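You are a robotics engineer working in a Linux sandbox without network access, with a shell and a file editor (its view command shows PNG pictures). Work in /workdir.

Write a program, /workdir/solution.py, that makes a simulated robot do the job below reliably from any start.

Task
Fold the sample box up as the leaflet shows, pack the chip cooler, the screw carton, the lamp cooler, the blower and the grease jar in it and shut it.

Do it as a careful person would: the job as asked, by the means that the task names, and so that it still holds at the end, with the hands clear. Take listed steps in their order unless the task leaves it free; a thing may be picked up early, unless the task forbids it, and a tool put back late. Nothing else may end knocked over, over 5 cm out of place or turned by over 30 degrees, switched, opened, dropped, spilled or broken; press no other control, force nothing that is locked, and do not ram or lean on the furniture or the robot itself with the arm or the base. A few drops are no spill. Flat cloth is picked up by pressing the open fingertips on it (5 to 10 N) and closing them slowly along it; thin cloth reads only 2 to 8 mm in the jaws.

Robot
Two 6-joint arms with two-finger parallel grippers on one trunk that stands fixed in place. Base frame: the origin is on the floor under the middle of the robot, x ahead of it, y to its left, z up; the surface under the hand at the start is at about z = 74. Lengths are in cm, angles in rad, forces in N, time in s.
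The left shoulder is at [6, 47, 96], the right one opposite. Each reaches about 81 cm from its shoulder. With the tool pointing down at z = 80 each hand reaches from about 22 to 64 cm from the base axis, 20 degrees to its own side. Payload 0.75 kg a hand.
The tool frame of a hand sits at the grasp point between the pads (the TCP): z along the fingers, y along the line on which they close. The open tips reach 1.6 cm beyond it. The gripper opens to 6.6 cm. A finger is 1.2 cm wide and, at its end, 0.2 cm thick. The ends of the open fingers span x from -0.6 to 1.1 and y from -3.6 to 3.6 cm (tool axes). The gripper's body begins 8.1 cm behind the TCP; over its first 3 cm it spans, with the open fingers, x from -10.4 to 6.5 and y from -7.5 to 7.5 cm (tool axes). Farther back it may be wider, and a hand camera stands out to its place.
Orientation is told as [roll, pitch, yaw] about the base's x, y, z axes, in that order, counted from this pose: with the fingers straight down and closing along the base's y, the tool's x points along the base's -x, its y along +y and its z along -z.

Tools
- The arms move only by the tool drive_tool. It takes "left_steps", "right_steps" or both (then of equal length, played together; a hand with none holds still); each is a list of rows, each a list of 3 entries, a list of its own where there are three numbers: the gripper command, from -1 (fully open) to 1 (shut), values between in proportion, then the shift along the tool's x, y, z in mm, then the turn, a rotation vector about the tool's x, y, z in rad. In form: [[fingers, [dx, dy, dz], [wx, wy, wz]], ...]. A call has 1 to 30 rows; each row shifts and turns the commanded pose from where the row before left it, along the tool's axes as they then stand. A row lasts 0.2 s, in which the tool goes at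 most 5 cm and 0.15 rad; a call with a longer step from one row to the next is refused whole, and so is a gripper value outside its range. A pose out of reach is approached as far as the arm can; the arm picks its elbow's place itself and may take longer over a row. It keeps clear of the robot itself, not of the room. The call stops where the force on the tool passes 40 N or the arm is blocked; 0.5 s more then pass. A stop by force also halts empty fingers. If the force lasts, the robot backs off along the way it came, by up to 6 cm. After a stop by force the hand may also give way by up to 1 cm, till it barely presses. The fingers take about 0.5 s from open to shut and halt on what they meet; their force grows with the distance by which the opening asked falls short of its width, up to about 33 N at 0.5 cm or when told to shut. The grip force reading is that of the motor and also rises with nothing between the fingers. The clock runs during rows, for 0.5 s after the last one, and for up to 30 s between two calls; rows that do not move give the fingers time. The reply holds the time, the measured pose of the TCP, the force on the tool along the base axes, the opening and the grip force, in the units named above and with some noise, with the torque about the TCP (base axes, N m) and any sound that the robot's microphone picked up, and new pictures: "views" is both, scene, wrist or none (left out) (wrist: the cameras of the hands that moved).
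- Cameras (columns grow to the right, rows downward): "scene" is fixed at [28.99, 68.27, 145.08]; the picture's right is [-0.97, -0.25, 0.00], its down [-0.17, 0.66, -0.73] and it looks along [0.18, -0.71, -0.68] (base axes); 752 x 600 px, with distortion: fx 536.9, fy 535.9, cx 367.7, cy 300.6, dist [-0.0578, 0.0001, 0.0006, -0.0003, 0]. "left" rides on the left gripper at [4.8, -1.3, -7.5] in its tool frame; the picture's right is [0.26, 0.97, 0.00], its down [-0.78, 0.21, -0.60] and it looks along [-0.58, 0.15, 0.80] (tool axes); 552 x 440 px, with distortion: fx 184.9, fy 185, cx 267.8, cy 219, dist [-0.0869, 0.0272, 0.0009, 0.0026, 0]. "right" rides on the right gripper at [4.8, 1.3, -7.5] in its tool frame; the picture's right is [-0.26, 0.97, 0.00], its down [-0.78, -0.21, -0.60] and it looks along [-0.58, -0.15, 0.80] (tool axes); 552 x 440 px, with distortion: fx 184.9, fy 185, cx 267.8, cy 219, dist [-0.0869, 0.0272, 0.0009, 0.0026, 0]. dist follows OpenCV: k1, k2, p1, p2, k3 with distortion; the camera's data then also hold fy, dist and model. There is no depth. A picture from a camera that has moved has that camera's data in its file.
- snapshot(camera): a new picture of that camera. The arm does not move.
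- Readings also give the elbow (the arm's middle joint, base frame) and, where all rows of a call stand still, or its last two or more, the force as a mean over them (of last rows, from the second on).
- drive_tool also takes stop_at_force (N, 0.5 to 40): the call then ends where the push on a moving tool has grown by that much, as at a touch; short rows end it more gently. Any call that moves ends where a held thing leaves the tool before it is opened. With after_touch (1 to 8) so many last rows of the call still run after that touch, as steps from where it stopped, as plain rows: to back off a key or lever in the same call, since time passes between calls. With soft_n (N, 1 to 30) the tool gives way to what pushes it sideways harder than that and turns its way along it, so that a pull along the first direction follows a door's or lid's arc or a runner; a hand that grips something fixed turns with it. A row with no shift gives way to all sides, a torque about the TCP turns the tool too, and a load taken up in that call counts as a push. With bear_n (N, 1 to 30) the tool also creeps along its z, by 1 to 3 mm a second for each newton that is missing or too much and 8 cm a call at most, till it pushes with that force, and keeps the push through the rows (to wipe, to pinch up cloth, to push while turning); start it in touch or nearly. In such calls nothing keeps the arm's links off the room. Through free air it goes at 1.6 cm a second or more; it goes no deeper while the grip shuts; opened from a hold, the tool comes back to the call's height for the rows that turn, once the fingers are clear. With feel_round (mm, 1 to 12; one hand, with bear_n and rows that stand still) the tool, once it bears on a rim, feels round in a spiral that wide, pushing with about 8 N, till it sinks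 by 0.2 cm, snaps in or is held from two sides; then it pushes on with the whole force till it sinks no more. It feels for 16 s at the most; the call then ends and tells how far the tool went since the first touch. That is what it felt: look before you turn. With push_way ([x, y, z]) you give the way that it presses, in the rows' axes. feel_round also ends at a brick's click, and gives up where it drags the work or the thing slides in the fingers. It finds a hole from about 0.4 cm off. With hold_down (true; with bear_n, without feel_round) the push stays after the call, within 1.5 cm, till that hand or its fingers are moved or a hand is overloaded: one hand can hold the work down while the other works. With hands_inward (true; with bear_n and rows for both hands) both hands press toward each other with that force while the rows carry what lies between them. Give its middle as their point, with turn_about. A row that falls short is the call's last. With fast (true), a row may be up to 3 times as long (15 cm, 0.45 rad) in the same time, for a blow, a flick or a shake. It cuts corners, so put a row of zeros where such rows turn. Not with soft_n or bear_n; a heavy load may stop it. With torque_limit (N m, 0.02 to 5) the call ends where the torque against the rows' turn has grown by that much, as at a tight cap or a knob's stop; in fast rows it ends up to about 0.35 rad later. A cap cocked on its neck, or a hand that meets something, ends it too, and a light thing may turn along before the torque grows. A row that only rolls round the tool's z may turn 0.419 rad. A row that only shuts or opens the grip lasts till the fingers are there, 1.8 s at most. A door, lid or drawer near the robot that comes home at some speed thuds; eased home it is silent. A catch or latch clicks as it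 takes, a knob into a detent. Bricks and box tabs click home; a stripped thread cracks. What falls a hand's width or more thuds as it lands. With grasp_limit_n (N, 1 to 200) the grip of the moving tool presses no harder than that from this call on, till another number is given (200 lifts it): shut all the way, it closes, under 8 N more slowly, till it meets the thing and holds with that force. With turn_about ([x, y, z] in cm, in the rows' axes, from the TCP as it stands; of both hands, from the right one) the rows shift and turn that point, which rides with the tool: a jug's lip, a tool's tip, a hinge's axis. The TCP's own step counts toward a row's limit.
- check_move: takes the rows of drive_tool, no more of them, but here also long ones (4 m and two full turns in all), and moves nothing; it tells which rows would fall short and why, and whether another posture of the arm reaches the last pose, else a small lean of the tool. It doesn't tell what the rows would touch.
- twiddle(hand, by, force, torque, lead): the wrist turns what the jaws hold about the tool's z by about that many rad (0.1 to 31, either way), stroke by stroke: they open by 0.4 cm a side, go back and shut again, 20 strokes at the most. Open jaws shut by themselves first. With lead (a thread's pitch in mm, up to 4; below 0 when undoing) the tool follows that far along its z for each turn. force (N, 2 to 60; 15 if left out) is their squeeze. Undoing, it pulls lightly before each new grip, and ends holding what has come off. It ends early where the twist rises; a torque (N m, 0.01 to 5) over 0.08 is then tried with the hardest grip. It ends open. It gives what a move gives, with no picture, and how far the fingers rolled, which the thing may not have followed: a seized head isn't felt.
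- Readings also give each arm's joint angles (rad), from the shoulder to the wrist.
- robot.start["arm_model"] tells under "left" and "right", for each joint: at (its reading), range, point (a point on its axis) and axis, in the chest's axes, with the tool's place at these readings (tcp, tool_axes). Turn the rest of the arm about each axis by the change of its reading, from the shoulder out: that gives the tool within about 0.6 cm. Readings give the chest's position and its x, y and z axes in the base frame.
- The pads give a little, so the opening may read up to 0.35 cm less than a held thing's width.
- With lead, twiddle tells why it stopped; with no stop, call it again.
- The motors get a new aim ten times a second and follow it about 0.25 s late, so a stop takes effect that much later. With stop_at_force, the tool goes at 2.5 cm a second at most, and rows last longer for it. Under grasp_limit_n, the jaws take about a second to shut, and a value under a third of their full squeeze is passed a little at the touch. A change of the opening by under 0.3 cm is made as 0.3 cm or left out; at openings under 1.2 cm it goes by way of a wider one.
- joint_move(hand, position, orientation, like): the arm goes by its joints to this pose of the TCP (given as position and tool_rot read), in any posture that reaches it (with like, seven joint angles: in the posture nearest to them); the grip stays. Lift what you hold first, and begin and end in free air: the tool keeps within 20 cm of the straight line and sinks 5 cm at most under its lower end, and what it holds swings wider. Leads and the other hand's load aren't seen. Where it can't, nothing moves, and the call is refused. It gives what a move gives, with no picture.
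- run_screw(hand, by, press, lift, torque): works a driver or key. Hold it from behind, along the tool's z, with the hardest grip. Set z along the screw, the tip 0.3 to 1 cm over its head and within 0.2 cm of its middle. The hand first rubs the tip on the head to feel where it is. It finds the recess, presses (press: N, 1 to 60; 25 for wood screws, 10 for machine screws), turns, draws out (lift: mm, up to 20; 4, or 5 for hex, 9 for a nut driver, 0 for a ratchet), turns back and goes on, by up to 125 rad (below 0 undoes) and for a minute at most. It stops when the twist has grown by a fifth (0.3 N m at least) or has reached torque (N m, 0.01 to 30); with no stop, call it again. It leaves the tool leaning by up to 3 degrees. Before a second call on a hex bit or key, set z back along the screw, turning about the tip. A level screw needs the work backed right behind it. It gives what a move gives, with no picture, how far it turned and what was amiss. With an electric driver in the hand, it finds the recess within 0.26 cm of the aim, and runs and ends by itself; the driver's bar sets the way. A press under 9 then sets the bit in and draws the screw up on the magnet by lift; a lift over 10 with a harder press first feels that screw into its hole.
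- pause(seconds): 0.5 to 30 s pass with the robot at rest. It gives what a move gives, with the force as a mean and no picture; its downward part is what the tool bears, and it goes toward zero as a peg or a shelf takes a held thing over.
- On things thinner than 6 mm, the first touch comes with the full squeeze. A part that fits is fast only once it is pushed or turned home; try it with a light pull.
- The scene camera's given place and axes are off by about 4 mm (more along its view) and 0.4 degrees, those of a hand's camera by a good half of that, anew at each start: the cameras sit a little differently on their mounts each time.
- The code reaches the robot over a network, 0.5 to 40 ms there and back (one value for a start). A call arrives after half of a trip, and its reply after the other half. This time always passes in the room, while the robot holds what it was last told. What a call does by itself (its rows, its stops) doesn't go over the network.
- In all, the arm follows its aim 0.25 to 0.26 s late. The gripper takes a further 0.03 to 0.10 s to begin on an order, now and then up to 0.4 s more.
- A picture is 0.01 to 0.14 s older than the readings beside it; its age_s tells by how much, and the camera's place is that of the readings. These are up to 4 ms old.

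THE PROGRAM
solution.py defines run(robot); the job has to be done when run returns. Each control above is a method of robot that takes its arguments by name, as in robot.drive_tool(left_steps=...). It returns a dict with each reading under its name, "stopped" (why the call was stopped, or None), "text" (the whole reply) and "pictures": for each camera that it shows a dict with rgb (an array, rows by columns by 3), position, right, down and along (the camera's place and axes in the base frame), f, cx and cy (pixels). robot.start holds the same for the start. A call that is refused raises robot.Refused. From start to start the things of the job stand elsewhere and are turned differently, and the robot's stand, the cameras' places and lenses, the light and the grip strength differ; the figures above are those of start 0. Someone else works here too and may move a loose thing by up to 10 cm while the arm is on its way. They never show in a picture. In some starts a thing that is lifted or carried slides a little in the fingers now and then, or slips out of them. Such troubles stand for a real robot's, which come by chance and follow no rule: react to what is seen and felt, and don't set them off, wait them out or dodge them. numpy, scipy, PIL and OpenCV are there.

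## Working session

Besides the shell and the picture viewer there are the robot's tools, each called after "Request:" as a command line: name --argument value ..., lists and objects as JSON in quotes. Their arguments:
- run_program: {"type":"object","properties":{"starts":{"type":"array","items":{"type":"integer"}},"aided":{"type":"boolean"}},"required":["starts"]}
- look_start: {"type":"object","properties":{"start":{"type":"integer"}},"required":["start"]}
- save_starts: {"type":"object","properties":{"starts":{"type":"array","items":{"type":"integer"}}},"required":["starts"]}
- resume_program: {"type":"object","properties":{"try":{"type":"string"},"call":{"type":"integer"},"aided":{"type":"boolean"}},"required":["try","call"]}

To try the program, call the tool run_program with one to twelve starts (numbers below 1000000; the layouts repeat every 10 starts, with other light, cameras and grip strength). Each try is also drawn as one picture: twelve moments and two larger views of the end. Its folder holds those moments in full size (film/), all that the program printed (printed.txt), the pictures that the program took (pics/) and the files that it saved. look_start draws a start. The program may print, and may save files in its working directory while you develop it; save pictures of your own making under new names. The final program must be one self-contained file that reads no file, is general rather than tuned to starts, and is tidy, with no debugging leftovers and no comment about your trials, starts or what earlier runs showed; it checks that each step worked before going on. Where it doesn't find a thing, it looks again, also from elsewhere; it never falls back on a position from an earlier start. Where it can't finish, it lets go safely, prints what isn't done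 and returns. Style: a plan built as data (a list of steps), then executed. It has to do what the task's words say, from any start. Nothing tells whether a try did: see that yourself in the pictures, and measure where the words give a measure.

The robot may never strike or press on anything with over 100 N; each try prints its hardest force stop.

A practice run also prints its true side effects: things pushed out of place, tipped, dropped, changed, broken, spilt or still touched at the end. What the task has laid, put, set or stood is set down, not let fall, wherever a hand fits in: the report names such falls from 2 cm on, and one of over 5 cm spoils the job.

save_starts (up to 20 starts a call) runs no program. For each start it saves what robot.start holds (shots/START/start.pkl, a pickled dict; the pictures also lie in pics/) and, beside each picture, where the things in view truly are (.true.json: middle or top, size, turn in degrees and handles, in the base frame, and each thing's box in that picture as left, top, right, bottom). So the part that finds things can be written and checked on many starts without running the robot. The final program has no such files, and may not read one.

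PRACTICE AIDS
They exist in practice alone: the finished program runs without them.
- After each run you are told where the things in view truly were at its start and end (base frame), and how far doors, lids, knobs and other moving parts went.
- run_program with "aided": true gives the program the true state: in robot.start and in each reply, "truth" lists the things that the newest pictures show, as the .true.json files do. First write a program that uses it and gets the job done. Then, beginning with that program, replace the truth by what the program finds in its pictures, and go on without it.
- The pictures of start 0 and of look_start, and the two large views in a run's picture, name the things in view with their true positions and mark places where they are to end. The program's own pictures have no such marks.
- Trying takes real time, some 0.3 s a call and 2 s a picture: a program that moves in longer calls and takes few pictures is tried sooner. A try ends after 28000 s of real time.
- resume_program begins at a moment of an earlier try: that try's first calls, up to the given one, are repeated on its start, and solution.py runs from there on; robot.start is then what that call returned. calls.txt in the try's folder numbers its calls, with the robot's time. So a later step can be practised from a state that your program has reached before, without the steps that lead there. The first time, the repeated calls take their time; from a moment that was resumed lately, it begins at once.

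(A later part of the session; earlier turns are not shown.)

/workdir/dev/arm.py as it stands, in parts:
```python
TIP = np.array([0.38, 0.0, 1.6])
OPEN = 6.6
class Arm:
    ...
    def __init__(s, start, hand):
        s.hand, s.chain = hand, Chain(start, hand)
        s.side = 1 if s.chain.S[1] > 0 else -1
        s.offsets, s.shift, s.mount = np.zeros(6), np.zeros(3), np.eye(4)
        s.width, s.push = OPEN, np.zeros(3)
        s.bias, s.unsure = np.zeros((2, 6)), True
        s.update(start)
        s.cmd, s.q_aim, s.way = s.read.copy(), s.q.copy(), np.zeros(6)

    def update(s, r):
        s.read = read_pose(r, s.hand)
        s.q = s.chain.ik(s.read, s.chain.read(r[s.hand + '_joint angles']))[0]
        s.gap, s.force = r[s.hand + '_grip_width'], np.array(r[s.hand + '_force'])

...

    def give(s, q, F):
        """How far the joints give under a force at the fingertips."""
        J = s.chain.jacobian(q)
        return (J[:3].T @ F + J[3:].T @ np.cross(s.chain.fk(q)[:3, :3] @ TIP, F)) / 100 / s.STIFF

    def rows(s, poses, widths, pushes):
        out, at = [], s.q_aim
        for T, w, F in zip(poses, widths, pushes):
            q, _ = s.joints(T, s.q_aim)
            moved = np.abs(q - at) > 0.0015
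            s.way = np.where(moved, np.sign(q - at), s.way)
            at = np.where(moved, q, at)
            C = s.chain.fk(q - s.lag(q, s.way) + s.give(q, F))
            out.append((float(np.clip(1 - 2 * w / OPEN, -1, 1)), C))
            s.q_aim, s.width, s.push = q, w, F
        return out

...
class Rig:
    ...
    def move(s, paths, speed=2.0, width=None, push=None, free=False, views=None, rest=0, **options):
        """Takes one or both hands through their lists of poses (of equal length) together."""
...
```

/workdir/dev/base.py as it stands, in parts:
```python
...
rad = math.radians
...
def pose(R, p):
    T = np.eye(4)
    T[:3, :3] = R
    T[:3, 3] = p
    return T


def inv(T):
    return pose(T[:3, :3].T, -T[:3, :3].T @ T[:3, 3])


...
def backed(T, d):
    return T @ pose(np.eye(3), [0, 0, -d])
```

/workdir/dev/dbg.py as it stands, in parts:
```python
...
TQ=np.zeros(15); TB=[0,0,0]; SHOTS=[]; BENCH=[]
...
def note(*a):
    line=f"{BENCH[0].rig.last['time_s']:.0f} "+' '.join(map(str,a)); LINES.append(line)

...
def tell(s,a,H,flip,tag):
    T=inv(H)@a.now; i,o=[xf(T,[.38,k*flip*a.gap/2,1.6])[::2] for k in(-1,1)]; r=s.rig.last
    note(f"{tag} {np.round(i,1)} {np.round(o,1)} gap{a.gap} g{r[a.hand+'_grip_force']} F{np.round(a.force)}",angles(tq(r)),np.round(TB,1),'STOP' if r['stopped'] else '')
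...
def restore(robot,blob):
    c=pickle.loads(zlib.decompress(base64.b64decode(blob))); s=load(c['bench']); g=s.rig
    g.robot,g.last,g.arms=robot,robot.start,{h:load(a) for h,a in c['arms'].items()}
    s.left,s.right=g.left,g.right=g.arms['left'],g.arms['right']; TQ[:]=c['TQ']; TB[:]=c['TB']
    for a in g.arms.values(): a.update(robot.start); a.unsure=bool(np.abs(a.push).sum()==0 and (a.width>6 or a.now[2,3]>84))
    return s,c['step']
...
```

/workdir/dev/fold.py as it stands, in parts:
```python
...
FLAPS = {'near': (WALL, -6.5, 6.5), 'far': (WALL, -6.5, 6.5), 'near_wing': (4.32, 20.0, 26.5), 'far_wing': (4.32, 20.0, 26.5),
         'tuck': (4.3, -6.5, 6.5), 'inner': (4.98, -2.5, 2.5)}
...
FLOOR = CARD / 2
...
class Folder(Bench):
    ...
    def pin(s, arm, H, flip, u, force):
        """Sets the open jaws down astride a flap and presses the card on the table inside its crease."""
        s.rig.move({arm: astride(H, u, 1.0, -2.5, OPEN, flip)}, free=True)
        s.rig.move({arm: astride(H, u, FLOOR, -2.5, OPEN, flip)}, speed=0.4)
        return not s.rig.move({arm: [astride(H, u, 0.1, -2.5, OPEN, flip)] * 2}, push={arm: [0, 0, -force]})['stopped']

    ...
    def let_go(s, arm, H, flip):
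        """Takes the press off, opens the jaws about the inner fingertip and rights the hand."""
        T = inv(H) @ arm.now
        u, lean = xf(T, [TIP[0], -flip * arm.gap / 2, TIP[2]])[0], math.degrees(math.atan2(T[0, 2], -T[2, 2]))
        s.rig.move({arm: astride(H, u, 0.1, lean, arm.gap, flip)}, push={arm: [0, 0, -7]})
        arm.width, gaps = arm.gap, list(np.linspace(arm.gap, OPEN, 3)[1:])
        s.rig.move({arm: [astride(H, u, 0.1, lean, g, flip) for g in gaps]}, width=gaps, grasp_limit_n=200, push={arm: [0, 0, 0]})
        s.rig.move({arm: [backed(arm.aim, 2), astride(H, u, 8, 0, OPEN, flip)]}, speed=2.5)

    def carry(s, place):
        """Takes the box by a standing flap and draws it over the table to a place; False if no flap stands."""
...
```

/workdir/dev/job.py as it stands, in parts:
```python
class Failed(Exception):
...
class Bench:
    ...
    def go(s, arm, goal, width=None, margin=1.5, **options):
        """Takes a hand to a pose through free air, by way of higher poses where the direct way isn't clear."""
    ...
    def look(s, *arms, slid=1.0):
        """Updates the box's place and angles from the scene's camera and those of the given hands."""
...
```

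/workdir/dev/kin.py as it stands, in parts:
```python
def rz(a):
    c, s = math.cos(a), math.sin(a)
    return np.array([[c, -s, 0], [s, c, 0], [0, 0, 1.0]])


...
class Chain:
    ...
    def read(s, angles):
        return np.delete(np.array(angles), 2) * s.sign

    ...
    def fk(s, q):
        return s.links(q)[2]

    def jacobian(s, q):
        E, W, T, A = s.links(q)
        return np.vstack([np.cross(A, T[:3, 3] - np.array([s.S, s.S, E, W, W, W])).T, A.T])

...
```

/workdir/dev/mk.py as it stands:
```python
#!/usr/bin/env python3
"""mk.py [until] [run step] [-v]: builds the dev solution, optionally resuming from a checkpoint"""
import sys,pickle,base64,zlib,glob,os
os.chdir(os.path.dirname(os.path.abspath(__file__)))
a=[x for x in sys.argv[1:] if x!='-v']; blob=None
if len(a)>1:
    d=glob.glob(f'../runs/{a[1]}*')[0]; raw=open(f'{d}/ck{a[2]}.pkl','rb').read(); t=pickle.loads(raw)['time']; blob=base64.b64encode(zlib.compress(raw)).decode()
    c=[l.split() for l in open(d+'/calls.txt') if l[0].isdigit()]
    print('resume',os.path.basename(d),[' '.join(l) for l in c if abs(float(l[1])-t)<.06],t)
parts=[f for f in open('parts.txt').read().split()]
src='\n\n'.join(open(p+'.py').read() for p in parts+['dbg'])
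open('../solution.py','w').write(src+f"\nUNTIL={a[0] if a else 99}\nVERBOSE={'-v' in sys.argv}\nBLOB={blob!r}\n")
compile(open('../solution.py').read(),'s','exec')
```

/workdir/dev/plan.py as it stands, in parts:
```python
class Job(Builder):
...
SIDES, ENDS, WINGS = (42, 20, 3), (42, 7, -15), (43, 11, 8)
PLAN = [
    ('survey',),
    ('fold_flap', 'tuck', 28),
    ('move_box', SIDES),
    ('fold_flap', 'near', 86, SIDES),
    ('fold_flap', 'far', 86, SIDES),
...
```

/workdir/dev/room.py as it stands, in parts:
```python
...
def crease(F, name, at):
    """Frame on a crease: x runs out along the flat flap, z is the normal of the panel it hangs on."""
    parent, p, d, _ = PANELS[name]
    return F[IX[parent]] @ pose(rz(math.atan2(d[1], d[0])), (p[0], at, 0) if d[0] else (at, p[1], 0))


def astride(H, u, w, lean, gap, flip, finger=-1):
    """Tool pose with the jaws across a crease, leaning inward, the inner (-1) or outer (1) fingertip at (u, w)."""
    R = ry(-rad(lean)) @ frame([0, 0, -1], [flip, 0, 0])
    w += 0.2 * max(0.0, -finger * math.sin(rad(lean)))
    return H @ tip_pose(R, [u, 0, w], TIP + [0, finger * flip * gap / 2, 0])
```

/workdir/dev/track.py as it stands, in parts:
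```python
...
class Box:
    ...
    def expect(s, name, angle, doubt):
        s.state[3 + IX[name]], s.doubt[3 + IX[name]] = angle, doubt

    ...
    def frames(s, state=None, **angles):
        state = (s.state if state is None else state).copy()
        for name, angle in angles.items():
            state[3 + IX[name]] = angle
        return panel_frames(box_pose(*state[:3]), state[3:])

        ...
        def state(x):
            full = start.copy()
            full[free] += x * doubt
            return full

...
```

```bash
cd /workdir; dev/n | sed -E 's/nF-. nB-.//; s/T3.//g' | tail -n +3
```

```text
270 look#0 361 0.80 [45.9 20.4 8.7] n84  | d[-0.4 -0. -0.3] n83  
270 carry ('near', (0.0), -1) 0.0
278 look#1 289 0.80 [41.9 20.3 3.] n84  | d[-0.3 -0. 0.] n83  
278 stance far 4.3 1 0.5
281 look#2 449 0.90 [41.9 20.3 3.1] n84  | d[-0.3 0. 0.1] n83  
288 lift [-1.3 0.1] [2.4 1.] gap3.76 g0.1 F[5. -2. 14.] n83   [41.5 20.3 4.] 
292 look#3 436 0.89 [41.2 20.2 4.] n83  | d[-0.3 -0.1 -0.] n83  
300 lift [-1.3 0.1] [2.2 0.9] gap3.55 g0.9 F[4. -3. 15.] n83   [41.1 20.2 4.] 
305 look#4 424 0.88 [40.6 20.2 4.6] n83  | d[-0.3 0. 0.6] n83  
313 lift [-1.2 0.1] [1.8 0.8] gap3.06 g1.2 F[-0. -0. 14.] n83   [40.3 20.2 5.] 
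318 look#5 406 0.88 [39.7 20.1 5.3] n83  | d[-0.3 -0.1 0.3] n83  
325 lift [-1.2 0.1] [2.8 1.1] gap4.16 g0.0 F[9. -5. 11.] n83   [39.5 20.1 6.] 
329 look#6 413 0.85 [38.9 20.1 6.] n83  | d[-0.3 -0. -0.] n83  
336 lift [-1.3 0.2] [2.5 1.1] gap3.91 g0.2 F[1. -1. 11.] n83   [38.6 20.1 7.] 
341 look#7 392 0.87 [38.3 20.1 6.8] n83  | d[-0.3 -0. -0.2] n83  
348 lift [-1.3 0.1] [2. 0.9] gap3.34 g0.9 F[0. -2. 12.] n83   [38. 20.1 8.] 
353 look#8 402 0.90 [37.6 20. 7.8] n83  | d[-0.3 -0. -0.2] n83  
360 lift [-1.4 0.1] [2.9 1.2] gap4.43 g0.1 F[4. -3. 12.] n83   [37.4 20. 9.] 
367 look#9 302 0.85 [37. 20. 8.7] n83 f-2  | d[-0.3 0. -0.3] n83  
367 carry ('tuck', (0.0), 1) 0.0
377 look#10 483 0.87 [40.5 19.6 0.3] n84  | d[-0.4 0.1 0.3] n83  
382 look#11 446 0.71 x10 [40.5 19.4 0.3] n83 f-1  | d[-0.4 -0.1 0.3] n83  
382 carry ('near', (0.0), 1) 0.0
393 look#12 414 0.83 [41.9 19.8 2.9] n82 f-1  | d[-0.3 -0.1 -0.1] n82  
393 stance far 4.3 1 0.7
402 look#13 445 0.90 [42. 19.9 3.] n82  | d[-0.2 -0. -0.] n82  
409 lift [-1.4 0.1] [2.6 1.1] gap4.14 g0.0 F[11. -5. 10.] n82   [41.4 19.9 4.] 
413 look#14 430 0.89 [41.2 19.8 3.8] n82  | d[-0.3 -0.1 -0.2] n82  
420 lift [-1.4 0.2] [2.4 1.1] gap3.91 g0.1 F[7. -3. 10.] n82   [40.8 19.9 4.] 
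424 look#15 435 0.86 [40.5 19.9 4.3] n82  | d[-0.2 -0. 0.3] n82  
432 lift [-1.3 0.1] [2.4 1.] gap3.82 g0.1 F[8. -4. 10.] n82   [40.1 19.9 5.] 
436 look#16 418 0.86 [39.8 19.9 4.9] n82  | d[-0.2 -0. -0.1] n82  
443 lift [-1.3 0.2] [3.2 1.3] gap4.6 g0.0 F[12. -5. 8.] n82   [39.5 19.9 6.] 
447 look#17 388 0.85 [39.2 19.8 5.6] n83  | d[-0.3 -0. -0.4] n82  
454 lift [-1.3 0.1] [2.3 1.] gap3.65 g0.1 F[4. -2. 10.] n82   [38.6 19.9 6.] 
458 look#18 404 0.86 [38.3 19.8 6.4] n82  | d[-0.3 -0. 0.4] n82  
466 lift [-1.2 0.1] [2.1 0.9] gap3.38 g0.1 F[3. -3. 13.] n82   [37.9 19.8 7.] 
470 look#19 409 0.90 [37.4 19.8 7.3] n82  | d[-0.3 -0. 0.3] n82  
478 lift [-1.1 0.1] [2.2 1.] gap3.4 g0.8 F[2. -3. 10.] n82   [37.1 19.8 8.] 
485 look#20 307 0.83 [36.7 19.8 8.3] n82 f-2  | d[-0.2 0. 0.3] n82  
485 carry ('tuck', (0.0), 1) 0.0
494 look#21 425 0.87 [41.4 19.6 1.9] n83  | d[-0.4 0.1 -0.1] n82  
494 stance far 4.3 1 0.5
499 look#22 448 0.82 [41.5 19.5 1.9] n83  | d[-0.3 0. -0.1] n82  
506 lift [-1.4 0.1] [3.1 1.3] gap4.67 g0.1 F[12. -5. 10.] n82   [41.1 19.5 3.] 
510 look#23 424 0.84 [40.6 19.5 2.6] n83  | d[-0.3 -0. -0.4] n82  
518 lift [-1.2 0.1] [1.9 0.8] gap3.14 g1.5 F[1. -1. 12.] n82   [40. 19.6 3.] 
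```

```bash
cd /workdir/dev; cat > x1.py <<'E'
def xstroke(s, name, at, flip, l0, leans, press=19, S=12, speed=1.2, u=-1.1, fx=0):
    arm=s.left
    if np.abs(s.box.state[:3]-SIDES).max()>3: s.carry(SIDES)
    s.go(arm, astride(crease(s.box.frames(), name, at), -3, 9, 0, OPEN, flip), width=OPEN, rest=1)
    s.look(arm); H=crease(s.box.frames(), name, at); note('--',at,flip,l0,leans,'press',press,'S',S,speed,fx)
    edge=FLAPS[name][0]
    s.rig.move({arm: astride(H, u, 1.0, l0, OPEN, flip)}, free=True)
    s.rig.move({arm: astride(H, u, FLOOR, l0, OPEN, flip)}, speed=0.4)
    s.rig.move({arm: [astride(H, u, 0.1, l0, OPEN, flip)] * 2}, push={arm: H[:3,:3]@[fx, 0, -press]})
    s.rig.move({arm: astride(H, u, 0.1, l0, edge - u, flip)}, width=0, grasp_limit_n=S, rest=4); tell(s, arm, H, flip, 'closed')
    for lean in leans:
        s.rig.move({arm: astride(H, u, 0.1, lean, arm.gap - 0.1, flip)}, speed=speed)
        tell(s, arm, H, flip, f'lift{lean}')
        if arm.gap<4.9: break
    else: raise Failed('held')
    s.let_go(arm,H,flip); s.box.expect(name,0,3)
def exp(s):
    xstroke(s,'far',4.3,1,-2.5,[4,9,12,15,19,25],S=8,press=22)
    xstroke(s,'far',4.3,1,-2.5,[4,9,12,15,19,25],S=5,press=22)
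    xstroke(s,'far',0,1,-2.5,[4,9,12,15,19,25],S=8,press=22)
    xstroke(s,'far',0,1,-2.5,[4,9,12,15,19,25],S=10,press=26)
Job.exp=exp
PLAN[4]=('exp',)
E
echo "base kin cam model arm see track room job fold walls plan x1" > parts.txt; ./mk.py 5 027 4
```

```text
resume 027_start1 ['168 267.8 s drive_tool', '169 267.8 s snapshot'] 267.8
```

Request:
resume_program --try "027_start1" --call 169 --aided true

```text
start 1: the program ran to its end; ended at 341 s after 66 calls; force stops 0; side effects: none; picture: runs/036_start1/film.png
truly, at the start (base frame, cm): sample box middle [42.0, 3.9, 74.1], turned 13.0 degrees; chip cooler middle [36.5, -21.9, 75.2], turned -65.0 degrees; sample box inside top [42.0, 4.0, 74.3], turned 13.0 degrees; screw carton middle [42.6, -34.2, 75.1], turned -107.0 degrees; lamp cooler middle [46.3, -25.4, 75.2], turned -98.0 degrees; blower middle [60.3, -19.6, 75.0], turned -125.0 degrees; grease jar middle [57.0, -35.9, 75.4], turned -105.0 degrees; sample box left side middle [29.6, 1.0, 74.1], turned to 0.0 degrees (shut 90.0, open 0.0); sample box left back ear middle [27.1, 11.9, 74.1], turned to 0.0 degrees (shut 90.0, open 0.0); sample box left front ear middle [32.1, -9.9, 74.1], turned to -0.0 degrees (shut 90.0, open 0.0); sample box back wall middle [39.5, 14.8, 74.1], turned to -0.0 degrees (shut 90.0, open 0.0); sample box front wall middle [44.5, -7.1, 74.1], turned to -0.0 degrees (shut 90.0, open 0.0); sample box wall top middle [45.2, -9.9, 74.1], turned to -0.0 degrees (shut 90.0, open 0.0); sample box left lid wing middle [25.6, 23.0, 74.1], turned to 0.0 degrees (shut 90.0, open 0.0); sample box inner wall middle [45.8, -12.6, 74.1], turned to -0.0 degrees (shut 90.0, open 0.0); sample box lid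 middle [37.1, 25.3, 74.1], turned to -0.0 degrees (shut 90.0, open 0.0)
truly, at the end (base frame, cm): sample box middle [37.7, 20.2, 74.2], turned 7.0 degrees; chip cooler middle [36.5, -22.4, 75.2], turned -69.0 degrees; sample box inside top [37.7, 20.4, 74.3], turned 7.0 degrees; screw carton middle [42.6, -34.2, 75.1], turned -107.0 degrees; lamp cooler middle [46.3, -25.4, 75.2], turned -98.0 degrees; blower middle [60.3, -19.6, 75.0], turned -125.0 degrees; grease jar middle [57.0, -35.9, 75.4], turned -105.0 degrees; sample box right side middle [50.3, 21.8, 74.2], turned to 0.1 degrees (shut 90.0, open 0.0); sample box right front ear middle [51.7, 10.6, 74.2], turned to 0.3 degrees (shut 90.0, open 0.0); sample box right back ear middle [48.9, 32.9, 74.2], turned to 0.2 degrees (shut 90.0, open 0.0); sample box front wall middle [39.1, 9.1, 74.2], turned to 0.0 degrees (shut 90.0, open 0.0); sample box back wall middle [36.3, 31.4, 74.1], turned to -0.0 degrees (shut 90.0, open 0.0); sample box wall top middle [39.4, 6.2, 74.2], turned to 0.0 degrees (shut 90.0, open 0.0); sample box inner wall middle [39.8, 3.4, 74.2], turned to 0.0 degrees (shut 90.0, open 0.0); sample box left side middle [27.3, 18.9, 76.7], turned to 82.6 degrees (shut 90.0, open 0.0); sample box right lid wing middle [46.5, 43.7, 74.2], turned to 0.1 degrees (shut 90.0, open 0.0)
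truly, parts that move: sample box left side turns from 90 (shut) to 0 (open) degrees: 0 at the start, 0 to 84.1 on the way, 82.6 at the end; sample box left back ear turns from 90 (shut) to 0 (open) degrees: 0 at the start, -8.3 to 0 on the way, -8.3 at the end; sample box left front ear turns from 90 (shut) to 0 (open) degrees: -0 at the start, -8.3 to -0 on the way, -8.3 at the end; sample box back wall turns from 90 (shut) to 0 (open) degrees: -0 at the start, -0 to -0 on the way, -0 at the end; sample box front wall turns from 90 (shut) to 0 (open) degrees: -0 at the start, -0 to 0.3 on the way, 0 at the end; sample box wall top turns from 90 (shut) to 0 (open) degrees: -0 at the start, -0 to -0 on the way, 0 at the end; sample box left lid wing turns from 90 (shut) to 0 (open) degrees: 0 at the start, 0 to 0.1 on the way, 0.1 at the end; sample box inner wall turns from 90 (shut) to 0 (open) degrees: -0 at the start, -0 to -0 on the way, 0 at the end
```

```bash
cd /workdir; dev/n | sed -E 's/n[78]. //; s/nF-. nB-.//; s/T3.//' | grep -v look | tail -n +3
```

```text
270 carry ('near', (0.0), -1) 0.0
282 -- 4.3 1 -2.5 [4, 9, 12, 15, 19, 25] press 22 S 8 1.2 0
287 closed [-1. 0.1] [5. -0.2] gap5.97 g7.1 F[17. -6. 14.]   [42.2 20.3 3.] 
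289 lift4 [-1.4 0.1] [4.5 0.4] gap5.85 g6.1 F[22. -7. 13.] f6   [41.8 20.3 4.] 
290 lift9 [-1.6 0.1] [4.1 0.8] gap5.76 g6.9 F[11. -2. 12.] f11   [41.5 20.3 4.] 
291 lift12 [-1.6 0.2] [3.8 1.1] gap5.51 g0.1 F[11. -2. 17.] f2   [41.4 20.3 4.] 
292 lift15 [-1.6 0.1] [1.1 0.6] gap2.81 g2.5 F[-3. 2. 21.]   [41.4 20.3 4.] 
296 -- 4.3 1 -2.5 [4, 9, 12, 15, 19, 25] press 22 S 5 1.2 0
302 closed [-1. 0.1] [5. -0.2] gap6.0 g5.4 F[17. -6. 12.]   [41.3 20.3 4.] 
303 lift4 [-1.3 0.1] [4.6 0.4] gap5.95 g3.6 F[21. -7. 12.] f6   [41. 20.3 5.] 
304 lift9 [-1.6 0.1] [4.3 0.9] gap5.93 g3.0 F[21. -7. 11.] f11   [40.8 20.3 5.] 
305 lift12 [-1.6 0.1] [4.2 1.1] gap5.89 g4.7 F[21. -6. 14.] f14   [40.8 20.3 5.] 
306 lift15 [-1.7 0.1] [2.5 1.] gap4.22 g0.3 F[4. -2. 16.]   [40.7 20.3 5.] 
311 -- 0 1 -2.5 [4, 9, 12, 15, 19, 25] press 22 S 8 1.2 0
316 closed [-0.8 0.1] [5. -0.2] gap5.85 g7.2 F[9. -2. 12.]   [40.4 20.3 5.] 
318 lift4 [-1.3 0.1] [4.3 0.4] gap5.62 g8.0 F[20. -9. 12.] f6   [39.8 20.3 6.] 
319 lift9 [-1.5 0.1] [3.9 0.8] gap5.53 g6.6 F[19. -8. 13.] f10   [39.5 20.3 6.] 
321 lift12 [-1.6 0.1] [1.4 0.6] gap3.06 g3.0 F[-5. 3. 16.]   [39.3 20.3 6.] 
326 -- 0 1 -2.5 [4, 9, 12, 15, 19, 25] press 26 S 10 1.2 0
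332 closed [-1.1 0.1] [4.7 -0.2] gap5.78 g8.6 F[19. -8. 16.]   [39. 20.3 6.] 
333 lift4 [-1.3 0.1] [4.3 0.4] gap5.59 g9.6 F[17. -6. 16.] f6   [38.5 20.3 7.] 
335 lift9 [-1.6 0.1] [3.8 0.8] gap5.43 g8.9 F[22. -8. 15.] f10   [38.2 20.3 7.] 
336 lift12 [-1.7 0.1] [3.6 1.1] gap5.36 g10.2 F[22. -8. 14.] f13   [38. 20.3 7.] 
338 lift15 [-1.7 0.1] [0.4 0.5] gap2.07 g2.2 F[-10. 4. 21.]   [37.9 20.2 7.] 
```

```bash
cd /workdir/dev; python - <<'E'
s=open('x1.py').read()
s=s.replace("""    s.rig.move({arm: astride(H, u, FLOOR, l0, OPEN, flip)}, speed=0.4)
""","""    s.rig.move({arm: [astride(H, u, FLOOR+.05, l0, OPEN, flip),astride(H, u-.9, FLOOR+.05, l0, OPEN, flip)]}, speed=0.4); u-=.9; tell(s, arm, H, flip, 'snug')
""").replace("astride(H, u, 0.1, l0, edge - u, flip)","astride(H, u, 0.1, l0, 6.5, flip)")
s=s[:s.index("def exp(s):")]+'''def exp(s):
    xstroke(s,'far',4.3,1,-2.5,[4,9,12,15,19,25],S=8,press=22)
    xstroke(s,'far',4.3,1,-2.0,[16,25],S=8,press=22)
    xstroke(s,'far',0,1,-2.5,[4,9,12,15,19,25],S=5,press=22)
    xstroke(s,'far',0,1,-2,[16,25],S=11,press=26)
Job.exp=exp
PLAN[4]=('exp',)
'''
open('x1.py','w').write(s)
E
./mk.py 5 027 4
```

```text
resume 027_start1 ['168 267.8 s drive_tool', '169 267.8 s snapshot'] 267.8
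```

Request:
resume_program --try "027_start1" --call 169 --aided true

```text
start 1: the program ran to its end; ended at 344 s after 57 calls; force stops 1, the hardest at 40 N; side effects: none; picture: runs/037_start1/film.png
truly, at the start (base frame, cm): sample box middle [42.0, 3.9, 74.1], turned 13.0 degrees; chip cooler middle [36.5, -21.9, 75.2], turned -65.0 degrees; sample box inside top [42.0, 4.0, 74.3], turned 13.0 degrees; screw carton middle [42.6, -34.2, 75.1], turned -107.0 degrees; lamp cooler middle [46.3, -25.4, 75.2], turned -98.0 degrees; blower middle [60.3, -19.6, 75.0], turned -125.0 degrees; grease jar middle [57.0, -35.9, 75.4], turned -105.0 degrees; sample box left side middle [29.6, 1.0, 74.1], turned to 0.0 degrees (shut 90.0, open 0.0); sample box left back ear middle [27.1, 11.9, 74.1], turned to 0.0 degrees (shut 90.0, open 0.0); sample box left front ear middle [32.1, -9.9, 74.1], turned to -0.0 degrees (shut 90.0, open 0.0); sample box back wall middle [39.5, 14.8, 74.1], turned to -0.0 degrees (shut 90.0, open 0.0); sample box front wall middle [44.5, -7.1, 74.1], turned to -0.0 degrees (shut 90.0, open 0.0); sample box wall top middle [45.2, -9.9, 74.1], turned to -0.0 degrees (shut 90.0, open 0.0); sample box left lid wing middle [25.6, 23.0, 74.1], turned to 0.0 degrees (shut 90.0, open 0.0); sample box inner wall middle [45.8, -12.6, 74.1], turned to -0.0 degrees (shut 90.0, open 0.0); sample box lid middle [37.1, 25.3, 74.1], turned to -0.0 degrees (shut 90.0, open 0.0)
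truly, at the end (base frame, cm): sample box middle [38.6, 20.3, 74.2], turned 6.0 degrees; chip cooler middle [36.5, -22.4, 75.2], turned -69.0 degrees; sample box inside top [38.6, 20.4, 74.3], turned 6.0 degrees; screw carton middle [42.6, -34.2, 75.1], turned -107.0 degrees; lamp cooler middle [46.3, -25.4, 75.2], turned -98.0 degrees; blower middle [60.3, -19.6, 75.0], turned -125.0 degrees; grease jar middle [57.0, -35.9, 75.4], turned -105.0 degrees; sample box right side middle [51.3, 21.6, 74.2], turned to 1.0 degrees (shut 90.0, open 0.0); sample box right front ear middle [52.5, 10.5, 74.2], turned to 0.5 degrees (shut 90.0, open 0.0); sample box right back ear middle [50.0, 32.8, 74.2], turned to 0.1 degrees (shut 90.0, open 0.0); sample box front wall middle [39.8, 9.1, 74.2], turned to 0.1 degrees (shut 90.0, open 0.0); sample box back wall middle [37.4, 31.4, 74.2], turned to 0.0 degrees (shut 90.0, open 0.0); sample box wall top middle [40.2, 6.2, 74.2], turned to 0.1 degrees (shut 90.0, open 0.0); sample box inner wall middle [40.5, 3.4, 74.2], turned to 0.0 degrees (shut 90.0, open 0.0); sample box left side middle [28.2, 19.1, 76.7], turned to 82.8 degrees (shut 90.0, open 0.0); sample box right lid wing middle [47.8, 43.7, 74.2], turned to 0.1 degrees (shut 90.0, open 0.0)
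truly, parts that move: sample box left side turns from 90 (shut) to 0 (open) degrees: 0 at the start, 0 to 84.2 on the way, 82.8 at the end; sample box left back ear turns from 90 (shut) to 0 (open) degrees: 0 at the start, -8.3 to 0 on the way, -8.3 at the end; sample box left front ear turns from 90 (shut) to 0 (open) degrees: -0 at the start, -8.3 to -0 on the way, -8.3 at the end; sample box back wall turns from 90 (shut) to 0 (open) degrees: -0 at the start, -0.1 to -0 on the way, 0 at the end; sample box front wall turns from 90 (shut) to 0 (open) degrees: -0 at the start, -0 to 0.6 on the way, 0.1 at the end; sample box wall top turns from 90 (shut) to 0 (open) degrees: -0 at the start, -0 to 0.1 on the way, 0.1 at the end; sample box left lid wing turns from 90 (shut) to 0 (open) degrees: 0 at the start, 0 to 0.1 on the way, 0.1 at the end; sample box inner wall turns from 90 (shut) to 0 (open) degrees: -0 at the start, -0 to -0 on the way, 0 at the end
FAILED held
```

```bash
cd /workdir; dev/n | sed -E 's/n[78]. //; s/nF-. nB-.//; s/T3.//' | grep -v look | tail -n +3
```

```text
270 carry ('near', (0.0), -1) 0.0
281 -- 4.3 1 -2.5 [4, 9, 12, 15, 19, 25] press 22 S 8 1.2 0
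285 snug [-1.8 0.2] [4.7 -0.1] gap6.57 g0.9 F[18. -7. -4.]   [41.9 20.5 3.] 
292 closed [-1.9 0.1] [4.7 -0.2] gap6.55 g6.8 F[16. -5. 28.]   [41.9 20.5 3.] 
293 lift4 [-2.2 0.1] [4.2 0.4] gap6.44 g6.7 F[20. -6. 12.] f7   [41.5 20.5 4.] 
295 lift9 [-2.5 0.1] [3.9 0.9] gap6.37 g6.2 F[18. -5. 14.] f12   [41.3 20.5 4.] 
296 lift12 [-2.5 0.1] [1.5 0.7] gap4.1 g1.5 F[2. -0. 20.]   [41.1 20.5 5.] 
300 -- 4.3 1 -2.0 [16, 25] press 22 S 8 1.2 0
304 snug [-1.8 0.1] [4.7 -0.1] gap6.59 g0.2 F[17. -8. -5.]   [40.7 20.4 4.] 
311 closed [-1.9 0.1] [4.6 -0.2] gap6.55 g7.7 F[17. -5. 27.]   [40.6 20.4 5.] 
313 lift16 [-2.5 0.1] [2.2 1.2] gap4.83 g0.1 F[7. -4. 15.]   [40. 20.3 6.] 
317 -- 0 1 -2.5 [4, 9, 12, 15, 19, 25] press 22 S 5 1.2 0
321 snug [-1.8 0.2] [4.8 -0.1] gap6.59 g0.0 F[17. -10. -3.]   [39.7 20.3 5.] 
328 closed [-1.9 0.1] [4.7 -0.2] gap6.57 g5.9 F[7. -0. 26.]   [39.7 20.3 6.] 
329 lift4 [-2.2 0.1] [4.3 0.4] gap6.5 g3.8 F[22. -9. 11.] f6   [39.3 20.3 6.] 
330 lift9 [-2.5 0.1] [4. 0.9] gap6.48 g3.0 F[20. -7. 12.] f11   [39.1 20.3 6.] 
332 lift12 [-2.5 0.1] [1.4 0.7] gap3.99 g1.7 F[-2. 2. 22.]   [38.9 20.3 7.] 
336 -- 0 1 -2 [16, 25] press 26 S 11 1.2 0
340 snug [-1.9 0.2] [4.7 -0.1] gap6.59 g0.0 F[16. -8. -4.]   [38.6 20.3 6.] 
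341 STOP row 1 (left hand)
342 closed [-2. 0.1] [4.6 -0.1] gap6.59 g0.0 F[-6. 4. 0.]   [38.6 20.3 6.] STOP
343 lift16 [-1.6 0.9] [4.7 2.8] gap6.59 g0.0 F[13. -9. -6.]   [38.6 20.3 6.] 
344 lift25 [-1.5 1.] [4.4 3.8] gap6.59 g0.0 F[11. -8. -6.]   [38.6 20.3 6.] 
```

```bash
cd /workdir/dev; python - <<'E'
s=open('x1.py').read()
s=s.replace("speed=speed)\n        tell(s, arm, H, flip, f'lift{lean}')","speed=speed,views='wrist')\n        tell(s, arm, H, flip, f'lift{lean} f={TQ[2]} {TQ[4]} {TQ[6]} {np.round(arm.q-arm.q_aim,3)}')")
s=s[:s.index("def exp(s):")]+'''def exp(s):
    xstroke(s,'far',4.3,1,-2.5,[4,8,9,10,11,12,13,14,15,16,17,18,20,25],S=8,press=22)
    xstroke(s,'far',-3,1,-2.5,[4,8,10,12,14,16,18,20,25],S=8,press=16)
Job.exp=exp
PLAN[4]=('exp',)
'''
open('x1.py','w').write(s)
E
./mk.py 5 027 4
```

```text
resume 027_start1 ['168 267.8 s drive_tool', '169 267.8 s snapshot'] 267.8
```

Request:
resume_program --try "027_start1" --call 169 --aided true

```text
start 1: the program ran to its end; ended at 316 s after 39 calls; force stops 0; side effects: none; picture: runs/038_start1/film.png
truly, at the start (base frame, cm): sample box middle [42.0, 3.9, 74.1], turned 13.0 degrees; chip cooler middle [36.5, -21.9, 75.2], turned -65.0 degrees; sample box inside top [42.0, 4.0, 74.3], turned 13.0 degrees; screw carton middle [42.6, -34.2, 75.1], turned -107.0 degrees; lamp cooler middle [46.3, -25.4, 75.2], turned -98.0 degrees; blower middle [60.3, -19.6, 75.0], turned -125.0 degrees; grease jar middle [57.0, -35.9, 75.4], turned -105.0 degrees; sample box left side middle [29.6, 1.0, 74.1], turned to 0.0 degrees (shut 90.0, open 0.0); sample box left back ear middle [27.1, 11.9, 74.1], turned to 0.0 degrees (shut 90.0, open 0.0); sample box left front ear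 middle [32.1, -9.9, 74.1], turned to -0.0 degrees (shut 90.0, open 0.0); sample box back wall middle [39.5, 14.8, 74.1], turned to -0.0 degrees (shut 90.0, open 0.0); sample box front wall middle [44.5, -7.1, 74.1], turned to -0.0 degrees (shut 90.0, open 0.0); sample box wall top middle [45.2, -9.9, 74.1], turned to -0.0 degrees (shut 90.0, open 0.0); sample box left lid wing middle [25.6, 23.0, 74.1], turned to 0.0 degrees (shut 90.0, open 0.0); sample box inner wall middle [45.8, -12.6, 74.1], turned to -0.0 degrees (shut 90.0, open 0.0); sample box lid middle [37.1, 25.3, 74.1], turned to -0.0 degrees (shut 90.0, open 0.0)
truly, at the end (base frame, cm): sample box middle [39.9, 20.2, 74.2], turned 5.0 degrees; chip cooler middle [36.5, -22.4, 75.2], turned -69.0 degrees; sample box inside top [39.8, 20.4, 74.3], turned 5.0 degrees; screw carton middle [42.6, -34.2, 75.1], turned -107.0 degrees; lamp cooler middle [46.3, -25.4, 75.2], turned -98.0 degrees; blower middle [60.3, -19.6, 75.0], turned -125.0 degrees; grease jar middle [57.0, -35.9, 75.4], turned -105.0 degrees; sample box right side middle [52.5, 21.2, 74.2], turned to 0.0 degrees (shut 90.0, open 0.0); sample box right front ear middle [53.4, 10.0, 74.2], turned to 0.4 degrees (shut 90.0, open 0.0); sample box front wall middle [40.8, 9.0, 74.2], turned to 0.0 degrees (shut 90.0, open 0.0); sample box right back ear middle [51.6, 32.4, 74.2], turned to 0.1 degrees (shut 90.0, open 0.0); sample box wall top middle [41.0, 6.1, 74.2], turned to 0.0 degrees (shut 90.0, open 0.0); sample box inner wall middle [41.2, 3.3, 74.2], turned to 0.0 degrees (shut 90.0, open 0.0); sample box back wall middle [38.9, 31.4, 74.1], turned to -0.0 degrees (shut 90.0, open 0.0); sample box left side middle [29.4, 19.3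, 76.7], turned to 82.9 degrees (shut 90.0, open 0.0); sample box right lid wing middle [49.7, 43.3, 74.2], turned to 0.1 degrees (shut 90.0, open 0.0)
truly, parts that move: sample box left side turns from 90 (shut) to 0 (open) degrees: 0 at the start, 0 to 84.4 on the way, 82.9 at the end; sample box left back ear turns from 90 (shut) to 0 (open) degrees: 0 at the start, -8.3 to 0 on the way, -8.3 at the end; sample box left front ear turns from 90 (shut) to 0 (open) degrees: -0 at the start, -8.3 to -0 on the way, -8.3 at the end; sample box back wall turns from 90 (shut) to 0 (open) degrees: -0 at the start, -0 to -0 on the way, -0 at the end; sample box front wall turns from 90 (shut) to 0 (open) degrees: -0 at the start, -0 to 0.4 on the way, 0 at the end; sample box wall top turns from 90 (shut) to 0 (open) degrees: -0 at the start, -0 to -0 on the way, 0 at the end; sample box left lid wing turns from 90 (shut) to 0 (open) degrees: 0 at the start, 0 to 0.1 on the way, 0.1 at the end; sample box inner wall turns from 90 (shut) to 0 (open) degrees: -0 at the start, -0 to -0 on the way, 0 at the end
```

```bash
cd /workdir; dev/n | sed -E 's/n[78]. //; s/nF-. nB-.//; s/T3.//' | grep -v look | tail -n +3; ls runs/038*/pics | tr '\n' ' ' | cut -c1-900
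```

```text
270 carry ('near', (0.0), -1) 0.0
281 -- 4.3 1 -2.5 [4, 8, 9, 10, 11, 12, 13, 14, 15, 16, 17, 18, 20, 25] press 22 S 8 1.2 0
284 snug [-1.9 0.2] [4.7 -0.1] gap6.57 g0.6 F[19. -7. -4.]   [41.8 20.3 3.] 
292 closed [-1.9 0.1] [4.6 -0.2] gap6.55 g7.0 F[15. -5. 28.]   [41.8 20.3 3.] 
293 lift4 f=6.6 0.4 0.1 [0.009 -0. 0.002 -0.023 0.012 0.004] [-2.3 0.1] [4.2 0.4] gap6.46 g6.3 F[21. -7. 12.] f7   [41.4 20.3 4.] 
295 lift8 f=11.0 0.4 0.1 [0.008 -0.001 0.002 -0.027 0.018 0.002] [-2.4 0.1] [3.9 0.9] gap6.4 g6.7 F[16. -4. 12.] f11   [41.3 20.3 4.] 
295 lift9 f=12.0 0.4 0.1 [0.01 -0.001 0. -0.034 0.02 0.007] [-2.5 0.1] [3.9 1.] gap6.4 g6.5 F[20. -6. 15.] f12   [41.2 20.3 4.] 
296 lift10 f=12.5 0.4 0.1 [0.012 -0. -0. -0.04 0.023 0.014] [-2.5 0.1] [3.8 1.] gap6.35 g7.4 F[20. -6. 13.] f12   [41.1 20.3 4.] 
297 lift11 f=13.6 0.4 0.1 [0.012 -0.001 0. -0.043 0.024 0.014] [-2.6 0.1] [3.7 1.1] gap6.35 g7.0 F[21. -7. 13.] f14   [41.1 20.3 4.] 
299 lift12 f=0.0 0.4 0.1 [-0.001 -0.01 0.026 -0.047 0.035 0.] [-2.6 0.1] [1.2 0.7] gap3.9 g2.8 F[-2. 0. 21.]   [41. 20.2 4.] 
304 -- -3 1 -2.5 [4, 8, 10, 12, 14, 16, 18, 20, 25] press 16 S 8 1.2 0
307 snug [-1.8 0.2] [4.8 -0.1] gap6.59 g0.1 F[20. -11. -4.]   [40.6 20.2 4.] 
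310 closed [-1.8 0.1] [4.7 -0.2] gap6.52 g7.4 F[19. -8. 8.]   [40.6 20.2 4.] 
311 lift4 f=6.1 0.4 0.1 [0.01 -0. 0.001 -0.021 0.012 0.002] [-2.1 0.1] [4.2 0.4] gap6.29 g6.7 F[19. -9. 9.] f6   [40.1 20.2 5.] 
313 lift8 f=-0.0 0.4 0.1 [0.004 -0.006 0.015 -0.031 0.023 -0.002] [-2.2 0.1] [2.5 0.6] gap4.69 g2.8 F[2. -0. 12.]   [39.8 20.2 5.] 
204_scene.json 204_scene.png 207_scene.json 207_scene.png 208_left.json 208_left.png 214_scene.json 214_scene.png 215_left.json 215_left.png 217_scene.json 217_scene.png 218_left.json 218_left.png 223_left.json 223_left.png 224_left.json 224_left.png 225_left.json 225_left.png 226_left.json 226_left.png 228_left.json 228_left.png 229_left.json 229_left.png 234_scene.json 234_scene.png 235_left.json 235_left.png 240_left.json 240_left.png 241_left.json 241_left.png 
```

```bash
cd /workdir/runs/038_start1/pics; python - <<'E'
from PIL import Image
ims=[Image.open(f).convert('RGB') for f in ('223_left.png','228_left.png')]
m=Image.new('RGB',(1104,440)); [m.paste(im,(552*i,0)) for i,im in enumerate(ims)]; m.save('/tmp/m.png')
E
```

```text
(no output)
```

View /tmp/m.png

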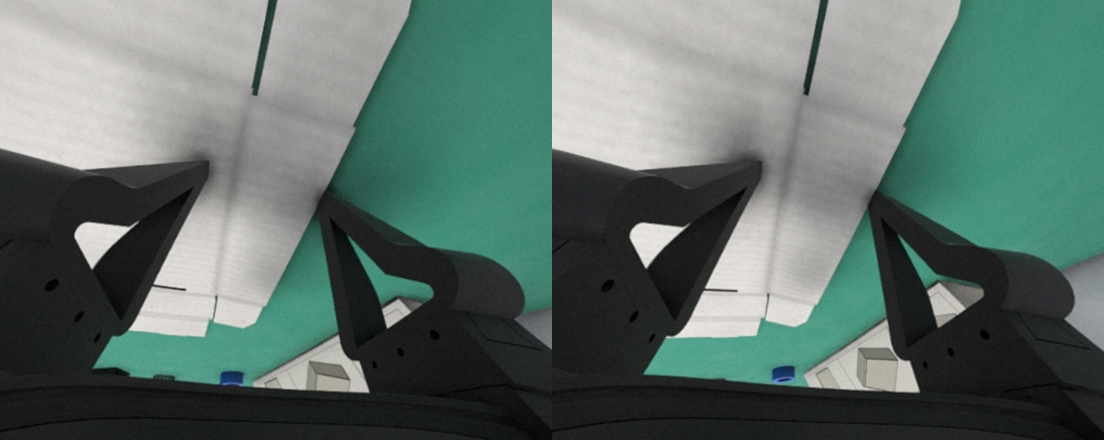

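```bash
cd /workdir/dev; python - <<'E'
s=open('arm.py').read()
s=s.replace('''    def give(s, q, F):
        """How far the joints give under a force at the fingertips."""
        J = s.chain.jacobian(q)
        return (J[:3].T @ F + J[3:].T @ np.cross(s.chain.fk(q)[:3, :3] @ TIP, F)) / 100 / s.STIFF
''','''    def give(s, q, F, gap):
        """How far the joints give under a force at the fingertip that touches."""
        J, tip = s.chain.jacobian(q), s.chain.fk(q)[:3, :3] @ (TIP + [0, s.finger * gap / 2, 0])
        return (J[:3].T @ F + J[3:].T @ np.cross(tip, F)) / 100 / s.STIFF
''').replace("s.give(q, F))","s.give(q, F, w or s.gap))").replace("s.width, s.push = OPEN, np.zeros(3)","s.width, s.push, s.finger = OPEN, np.zeros(3), 0")
open('arm.py','w').write(s)
s=open('fold.py').read()
s=s.replace("""        s.rig.move({arm: astride(H, u, 1.0, -2.5, OPEN, flip)}, free=True)
""","""        s.rig.move({arm: astride(H, u, 1.0, -2.5, OPEN, flip)}, free=True)
        arm.finger = -flip
""").replace("""        s.rig.move({arm: [backed(arm.aim, 2)""","""        arm.finger = 0
        s.rig.move({arm: [backed(arm.aim, 2)""")
open('fold.py','w').write(s)
s=open('dbg.py').read()
s=s.replace("a.update(robot.start);","a.update(robot.start); a.finger=0;")
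open('dbg.py','w').write(s)
s=open('x1.py').read()
s=s.replace("u-=.9;","u-=.9; arm.finger=-flip;").replace(",views='wrist'","")
s=s[:s.index("def exp(s):")]+'''def exp(s):
    xstroke(s,'far',4.3,1,-2.5,[4,8,11,14,17,20,25],S=8,press=22)
    xstroke(s,'far',4.3,1,-2.5,[16,25],S=8,press=22)
    xstroke(s,'far',4.3,1,-2.5,[16,25],S=12,press=22)
    xstroke(s,'far',4.3,1,-2.5,[4,8,11,14,17,20,25],S=5,press=22)
Job.exp=exp
PLAN[4]=('exp',)
'''
open('x1.py','w').write(s)
E
./mk.py 5 027 4
```

```text
resume 027_start1 ['168 267.8 s drive_tool', '169 267.8 s snapshot'] 267.8
```

Request:
resume_program --try "027_start1" --call 169 --aided true

```text
start 1: the program ran to its end; ended at 353 s after 59 calls; force stops 0; side effects: none; picture: runs/039_start1/film.png
truly, at the start (base frame, cm): sample box middle [42.0, 3.9, 74.1], turned 13.0 degrees; chip cooler middle [36.5, -21.9, 75.2], turned -65.0 degrees; sample box inside top [42.0, 4.0, 74.3], turned 13.0 degrees; screw carton middle [42.6, -34.2, 75.1], turned -107.0 degrees; lamp cooler middle [46.3, -25.4, 75.2], turned -98.0 degrees; blower middle [60.3, -19.6, 75.0], turned -125.0 degrees; grease jar middle [57.0, -35.9, 75.4], turned -105.0 degrees; sample box left side middle [29.6, 1.0, 74.1], turned to 0.0 degrees (shut 90.0, open 0.0); sample box left back ear middle [27.1, 11.9, 74.1], turned to 0.0 degrees (shut 90.0, open 0.0); sample box left front ear middle [32.1, -9.9, 74.1], turned to -0.0 degrees (shut 90.0, open 0.0); sample box back wall middle [39.5, 14.8, 74.1], turned to -0.0 degrees (shut 90.0, open 0.0); sample box front wall middle [44.5, -7.1, 74.1], turned to -0.0 degrees (shut 90.0, open 0.0); sample box wall top middle [45.2, -9.9, 74.1], turned to -0.0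 degrees (shut 90.0, open 0.0); sample box left lid wing middle [25.6, 23.0, 74.1], turned to 0.0 degrees (shut 90.0, open 0.0); sample box inner wall middle [45.8, -12.6, 74.1], turned to -0.0 degrees (shut 90.0, open 0.0); sample box lid middle [37.1, 25.3, 74.1], turned to -0.0 degrees (shut 90.0, open 0.0)
truly, at the end (base frame, cm): sample box middle [39.6, 20.3, 74.2], turned 4.0 degrees; chip cooler middle [36.5, -22.4, 75.2], turned -69.0 degrees; sample box inside top [39.6, 20.5, 74.3], turned 4.0 degrees; screw carton middle [42.6, -34.2, 75.1], turned -107.0 degrees; lamp cooler middle [46.3, -25.4, 75.2], turned -98.0 degrees; blower middle [60.3, -19.6, 75.0], turned -125.0 degrees; grease jar middle [57.0, -35.9, 75.4], turned -105.0 degrees; sample box right side middle [52.3, 21.2, 74.2], turned to 0.0 degrees (shut 90.0, open 0.0); sample box right back ear middle [51.5, 32.4, 74.2], turned to 0.1 degrees (shut 90.0, open 0.0); sample box back wall middle [38.8, 31.5, 74.2], turned to 0.0 degrees (shut 90.0, open 0.0); sample box right front ear middle [53.0, 10.0, 74.2], turned to 0.6 degrees (shut 90.0, open 0.0); sample box right lid wing middle [49.7, 43.4, 74.2], turned to 0.1 degrees (shut 90.0, open 0.0); sample box front wall middle [40.3, 9.1, 74.2], turned to 0.2 degrees (shut 90.0, open 0.0); sample box wall top middle [40.5, 6.3, 74.2], turned to 0.0 degrees (shut 90.0, open 0.0); sample box lid middle [38.1, 42.2, 74.2], turned to -0.0 degrees (shut 90.0, open 0.0); sample box left side middle [29.1, 19.6, 76.7], turned to 82.7 degrees (shut 90.0, open 0.0)
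truly, parts that move: sample box left side turns from 90 (shut) to 0 (open) degrees: 0 at the start, 0 to 84.3 on the way, 82.7 at the end; sample box left back ear turns from 90 (shut) to 0 (open) degrees: 0 at the start, -8.3 to 0 on the way, -8.3 at the end; sample box left front ear turns from 90 (shut) to 0 (open) degrees: -0 at the start, -8.3 to -0 on the way, -8.3 at the end; sample box back wall turns from 90 (shut) to 0 (open) degrees: -0 at the start, -0.1 to -0 on the way, 0 at the end; sample box front wall turns from 90 (shut) to 0 (open) degrees: -0 at the start, -0 to 0.5 on the way, 0.2 at the end; sample box wall top turns from 90 (shut) to 0 (open) degrees: -0 at the start, -0 to -0 on the way, 0 at the end; sample box left lid wing turns from 90 (shut) to 0 (open) degrees: 0 at the start, 0 to 0.1 on the way, 0.1 at the end; sample box inner wall turns from 90 (shut) to 0 (open) degrees: -0 at the start, -0 to -0 on the way, 0 at the end
```

```bash
cd /workdir; dev/n | sed -E 's/n[78]. //; s/nF-. nB-.//; s/T3.//' | grep -v look | tail -n +3
```

```text
270 carry ('near', (0.0), -1) 0.0
281 -- 4.3 1 -2.5 [4, 8, 11, 14, 17, 20, 25] press 22 S 8 1.2 0
284 snug [-1.9 0.2] [4.7 -0.1] gap6.57 g1.0 F[18. -8. -4.]   [41.8 20.4 3.] 
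292 closed [-1.9 0.1] [4.7 -0.1] gap6.54 g5.8 F[6. -3. 31.]   [41.8 20.4 3.] 
293 lift4 f=7.9 0.6 0.1 [0.002 0.004 -0.007 -0.003 0.006 -0.] [-1.9 0.1] [4.6 0.6] gap6.5 g7.2 F[18. -7. 12.] f8   [41.8 20.4 3.] 
294 lift8 f=12.8 0.6 0.1 [0.005 0.003 -0.007 -0.013 0.005 0.009] [-1.9 0.1] [4.5 1.] gap6.46 g6.1 F[20. -9. 11.] f13   [41.8 20.4 3.] 
296 lift11 f=0.0 0.6 0.1 [-0.003 -0.003 0.014 -0.02 0.018 -0.002] [-2. 0.1] [2.3 0.8] gap4.39 g0.6 F[6. -4. 17.]   [41.6 20.4 3.] 
300 -- 4.3 1 -2.5 [16, 25] press 22 S 8 1.2 0
304 snug [-1.8 0.2] [4.7 -0.1] gap6.59 g0.1 F[19. -7. -5.]   [41.1 20.4 3.] 
311 closed [-1.8 0.1] [4.7 -0.2] gap6.55 g6.7 F[6. -2. 28.]   [41.1 20.4 3.] 
314 lift16 f=0.0 0.6 0.1 [-0.006 -0.002 0.016 -0.029 0.024 -0.005] [-2. 0.1] [1.6 1.] gap3.74 g1.6 F[1. -3. 17.]   [40.9 20.4 4.] 
318 -- 4.3 1 -2.5 [16, 25] press 22 S 12 1.2 0
321 snug [-1.8 0.2] [4.7 -0.1] gap6.59 g0.0 F[17. -8. -4.]   [40.4 20.4 4.] 
329 closed [-1.8 0.1] [4.7 -0.1] gap6.54 g12.4 F[9. -5. 31.]   [40.4 20.4 4.] 
331 lift16 f=0.2 0.6 0.1 [-0.009 -0.002 0.02 -0.035 0.023 -0.005] [-1.7 0.1] [0.8 0.7] gap2.56 g1.3 F[-0. -2. 8.]   [40.2 20.4 4.] 
335 -- 4.3 1 -2.5 [4, 8, 11, 14, 17, 20, 25] press 22 S 5 1.2 0
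339 snug [-1.8 0.2] [4.8 -0.1] gap6.59 g0.8 F[17. -7. -5.]   [39.9 20.3 4.] 
346 closed [-1.8 0.1] [4.8 -0.1] gap6.57 g5.1 F[8. -3. 30.]   [39.9 20.3 4.] 
347 lift4 f=8.6 0.6 0.1 [0.003 0. -0.001 -0.002 -0.009 0.001] [-1.8 0.1] [4.7 0.6] gap6.54 g4.0 F[18. -9. 10.] f9   [39.9 20.3 4.] 
348 lift8 f=0.0 0.6 0.1 [-0.004 -0.001 0.006 -0.009 0.015 -0.005] [-1.9 0.1] [3.1 0.7] gap5.0 g0.1 F[6. -5. 16.]   [39.7 20.3 4.] 
350 lift11 f=0.0 0.6 0.1 [-0.004 -0.004 0.014 -0.022 0.013 -0.006] [-1.9 0.1] [0.8 0.6] gap2.75 g0.7 F[2. -4. 17.]   [39.7 20.3 4.] 
```

```bash
cd /workdir/dev; cat > x1.py <<'E'
def xstroke(s, name, at, flip, l0, leans, press=19, S=12, speed=1.2, u=-1.1, wig=0):
    arm=s.left
    if np.abs(s.box.state[:3]-SIDES).max()>3: s.carry(SIDES)
    s.go(arm, astride(crease(s.box.frames(), name, at), -3, 9, 0, OPEN, flip), width=OPEN, rest=1)
    s.look(arm); H=crease(s.box.frames(), name, at); note('--',at,flip,l0,leans,'press',press,'S',S,speed,wig)
    s.rig.move({arm: astride(H, u, 1.0, l0, OPEN, flip)}, free=True)
    s.rig.move({arm: [astride(H, u, FLOOR+.05, l0, OPEN, flip),astride(H, u-.7, FLOOR+.05, l0, OPEN, flip)]}, speed=0.4); u-=.7; arm.finger=-flip
    s.rig.move({arm: [astride(H, u, 0.1, l0, OPEN, flip)] * 4}, push={arm: [0, 0, -press]})
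    s.rig.move({arm: astride(H, u, 0.1, l0, 6.5, flip)}, width=0, grasp_limit_n=S); tell(s, arm, H, flip, f'closed {TQ[2]}')
    P=H@pose(np.eye(3),[u,0,0])
    for w in ([wig,-wig,wig,0] if wig else []):
        s.rig.move({arm: P@pose(rz(rad(w)),[0,0,0])@inv(P)@astride(H, u, 0.1, l0, arm.gap, flip)},speed=.6); tell(s, arm, H, flip, f'wig {TQ[2]}')
    for lean in leans:
        s.rig.move({arm: astride(H, u, 0.1, lean, arm.gap, flip)}, speed=speed)
        tell(s, arm, H, flip, f'lift{lean} f={TQ[2]}')
        if arm.gap<5.2: break
    s.let_go(arm,H,flip); s.box.expect(name,0,3)
def exp(s):
    xstroke(s,'far',4.3,1,-2.5,[3,7],S=13,press=24,wig=5)
    xstroke(s,'far',4.3,1,-2.5,[3,7,10,13,16,20],S=17,press=26)
    xstroke(s,'far',4.3,1,-2.5,[3,7,10,13,16,20],S=13,press=24,wig=5)
    xstroke(s,'far',4.3,1,-2.5,[20],S=15,press=26,speed=3)
Job.exp=exp
PLAN[4]=('exp',)
E
./mk.py 5 027 4
```

```text
resume 027_start1 ['168 267.8 s drive_tool', '169 267.8 s snapshot'] 267.8
```

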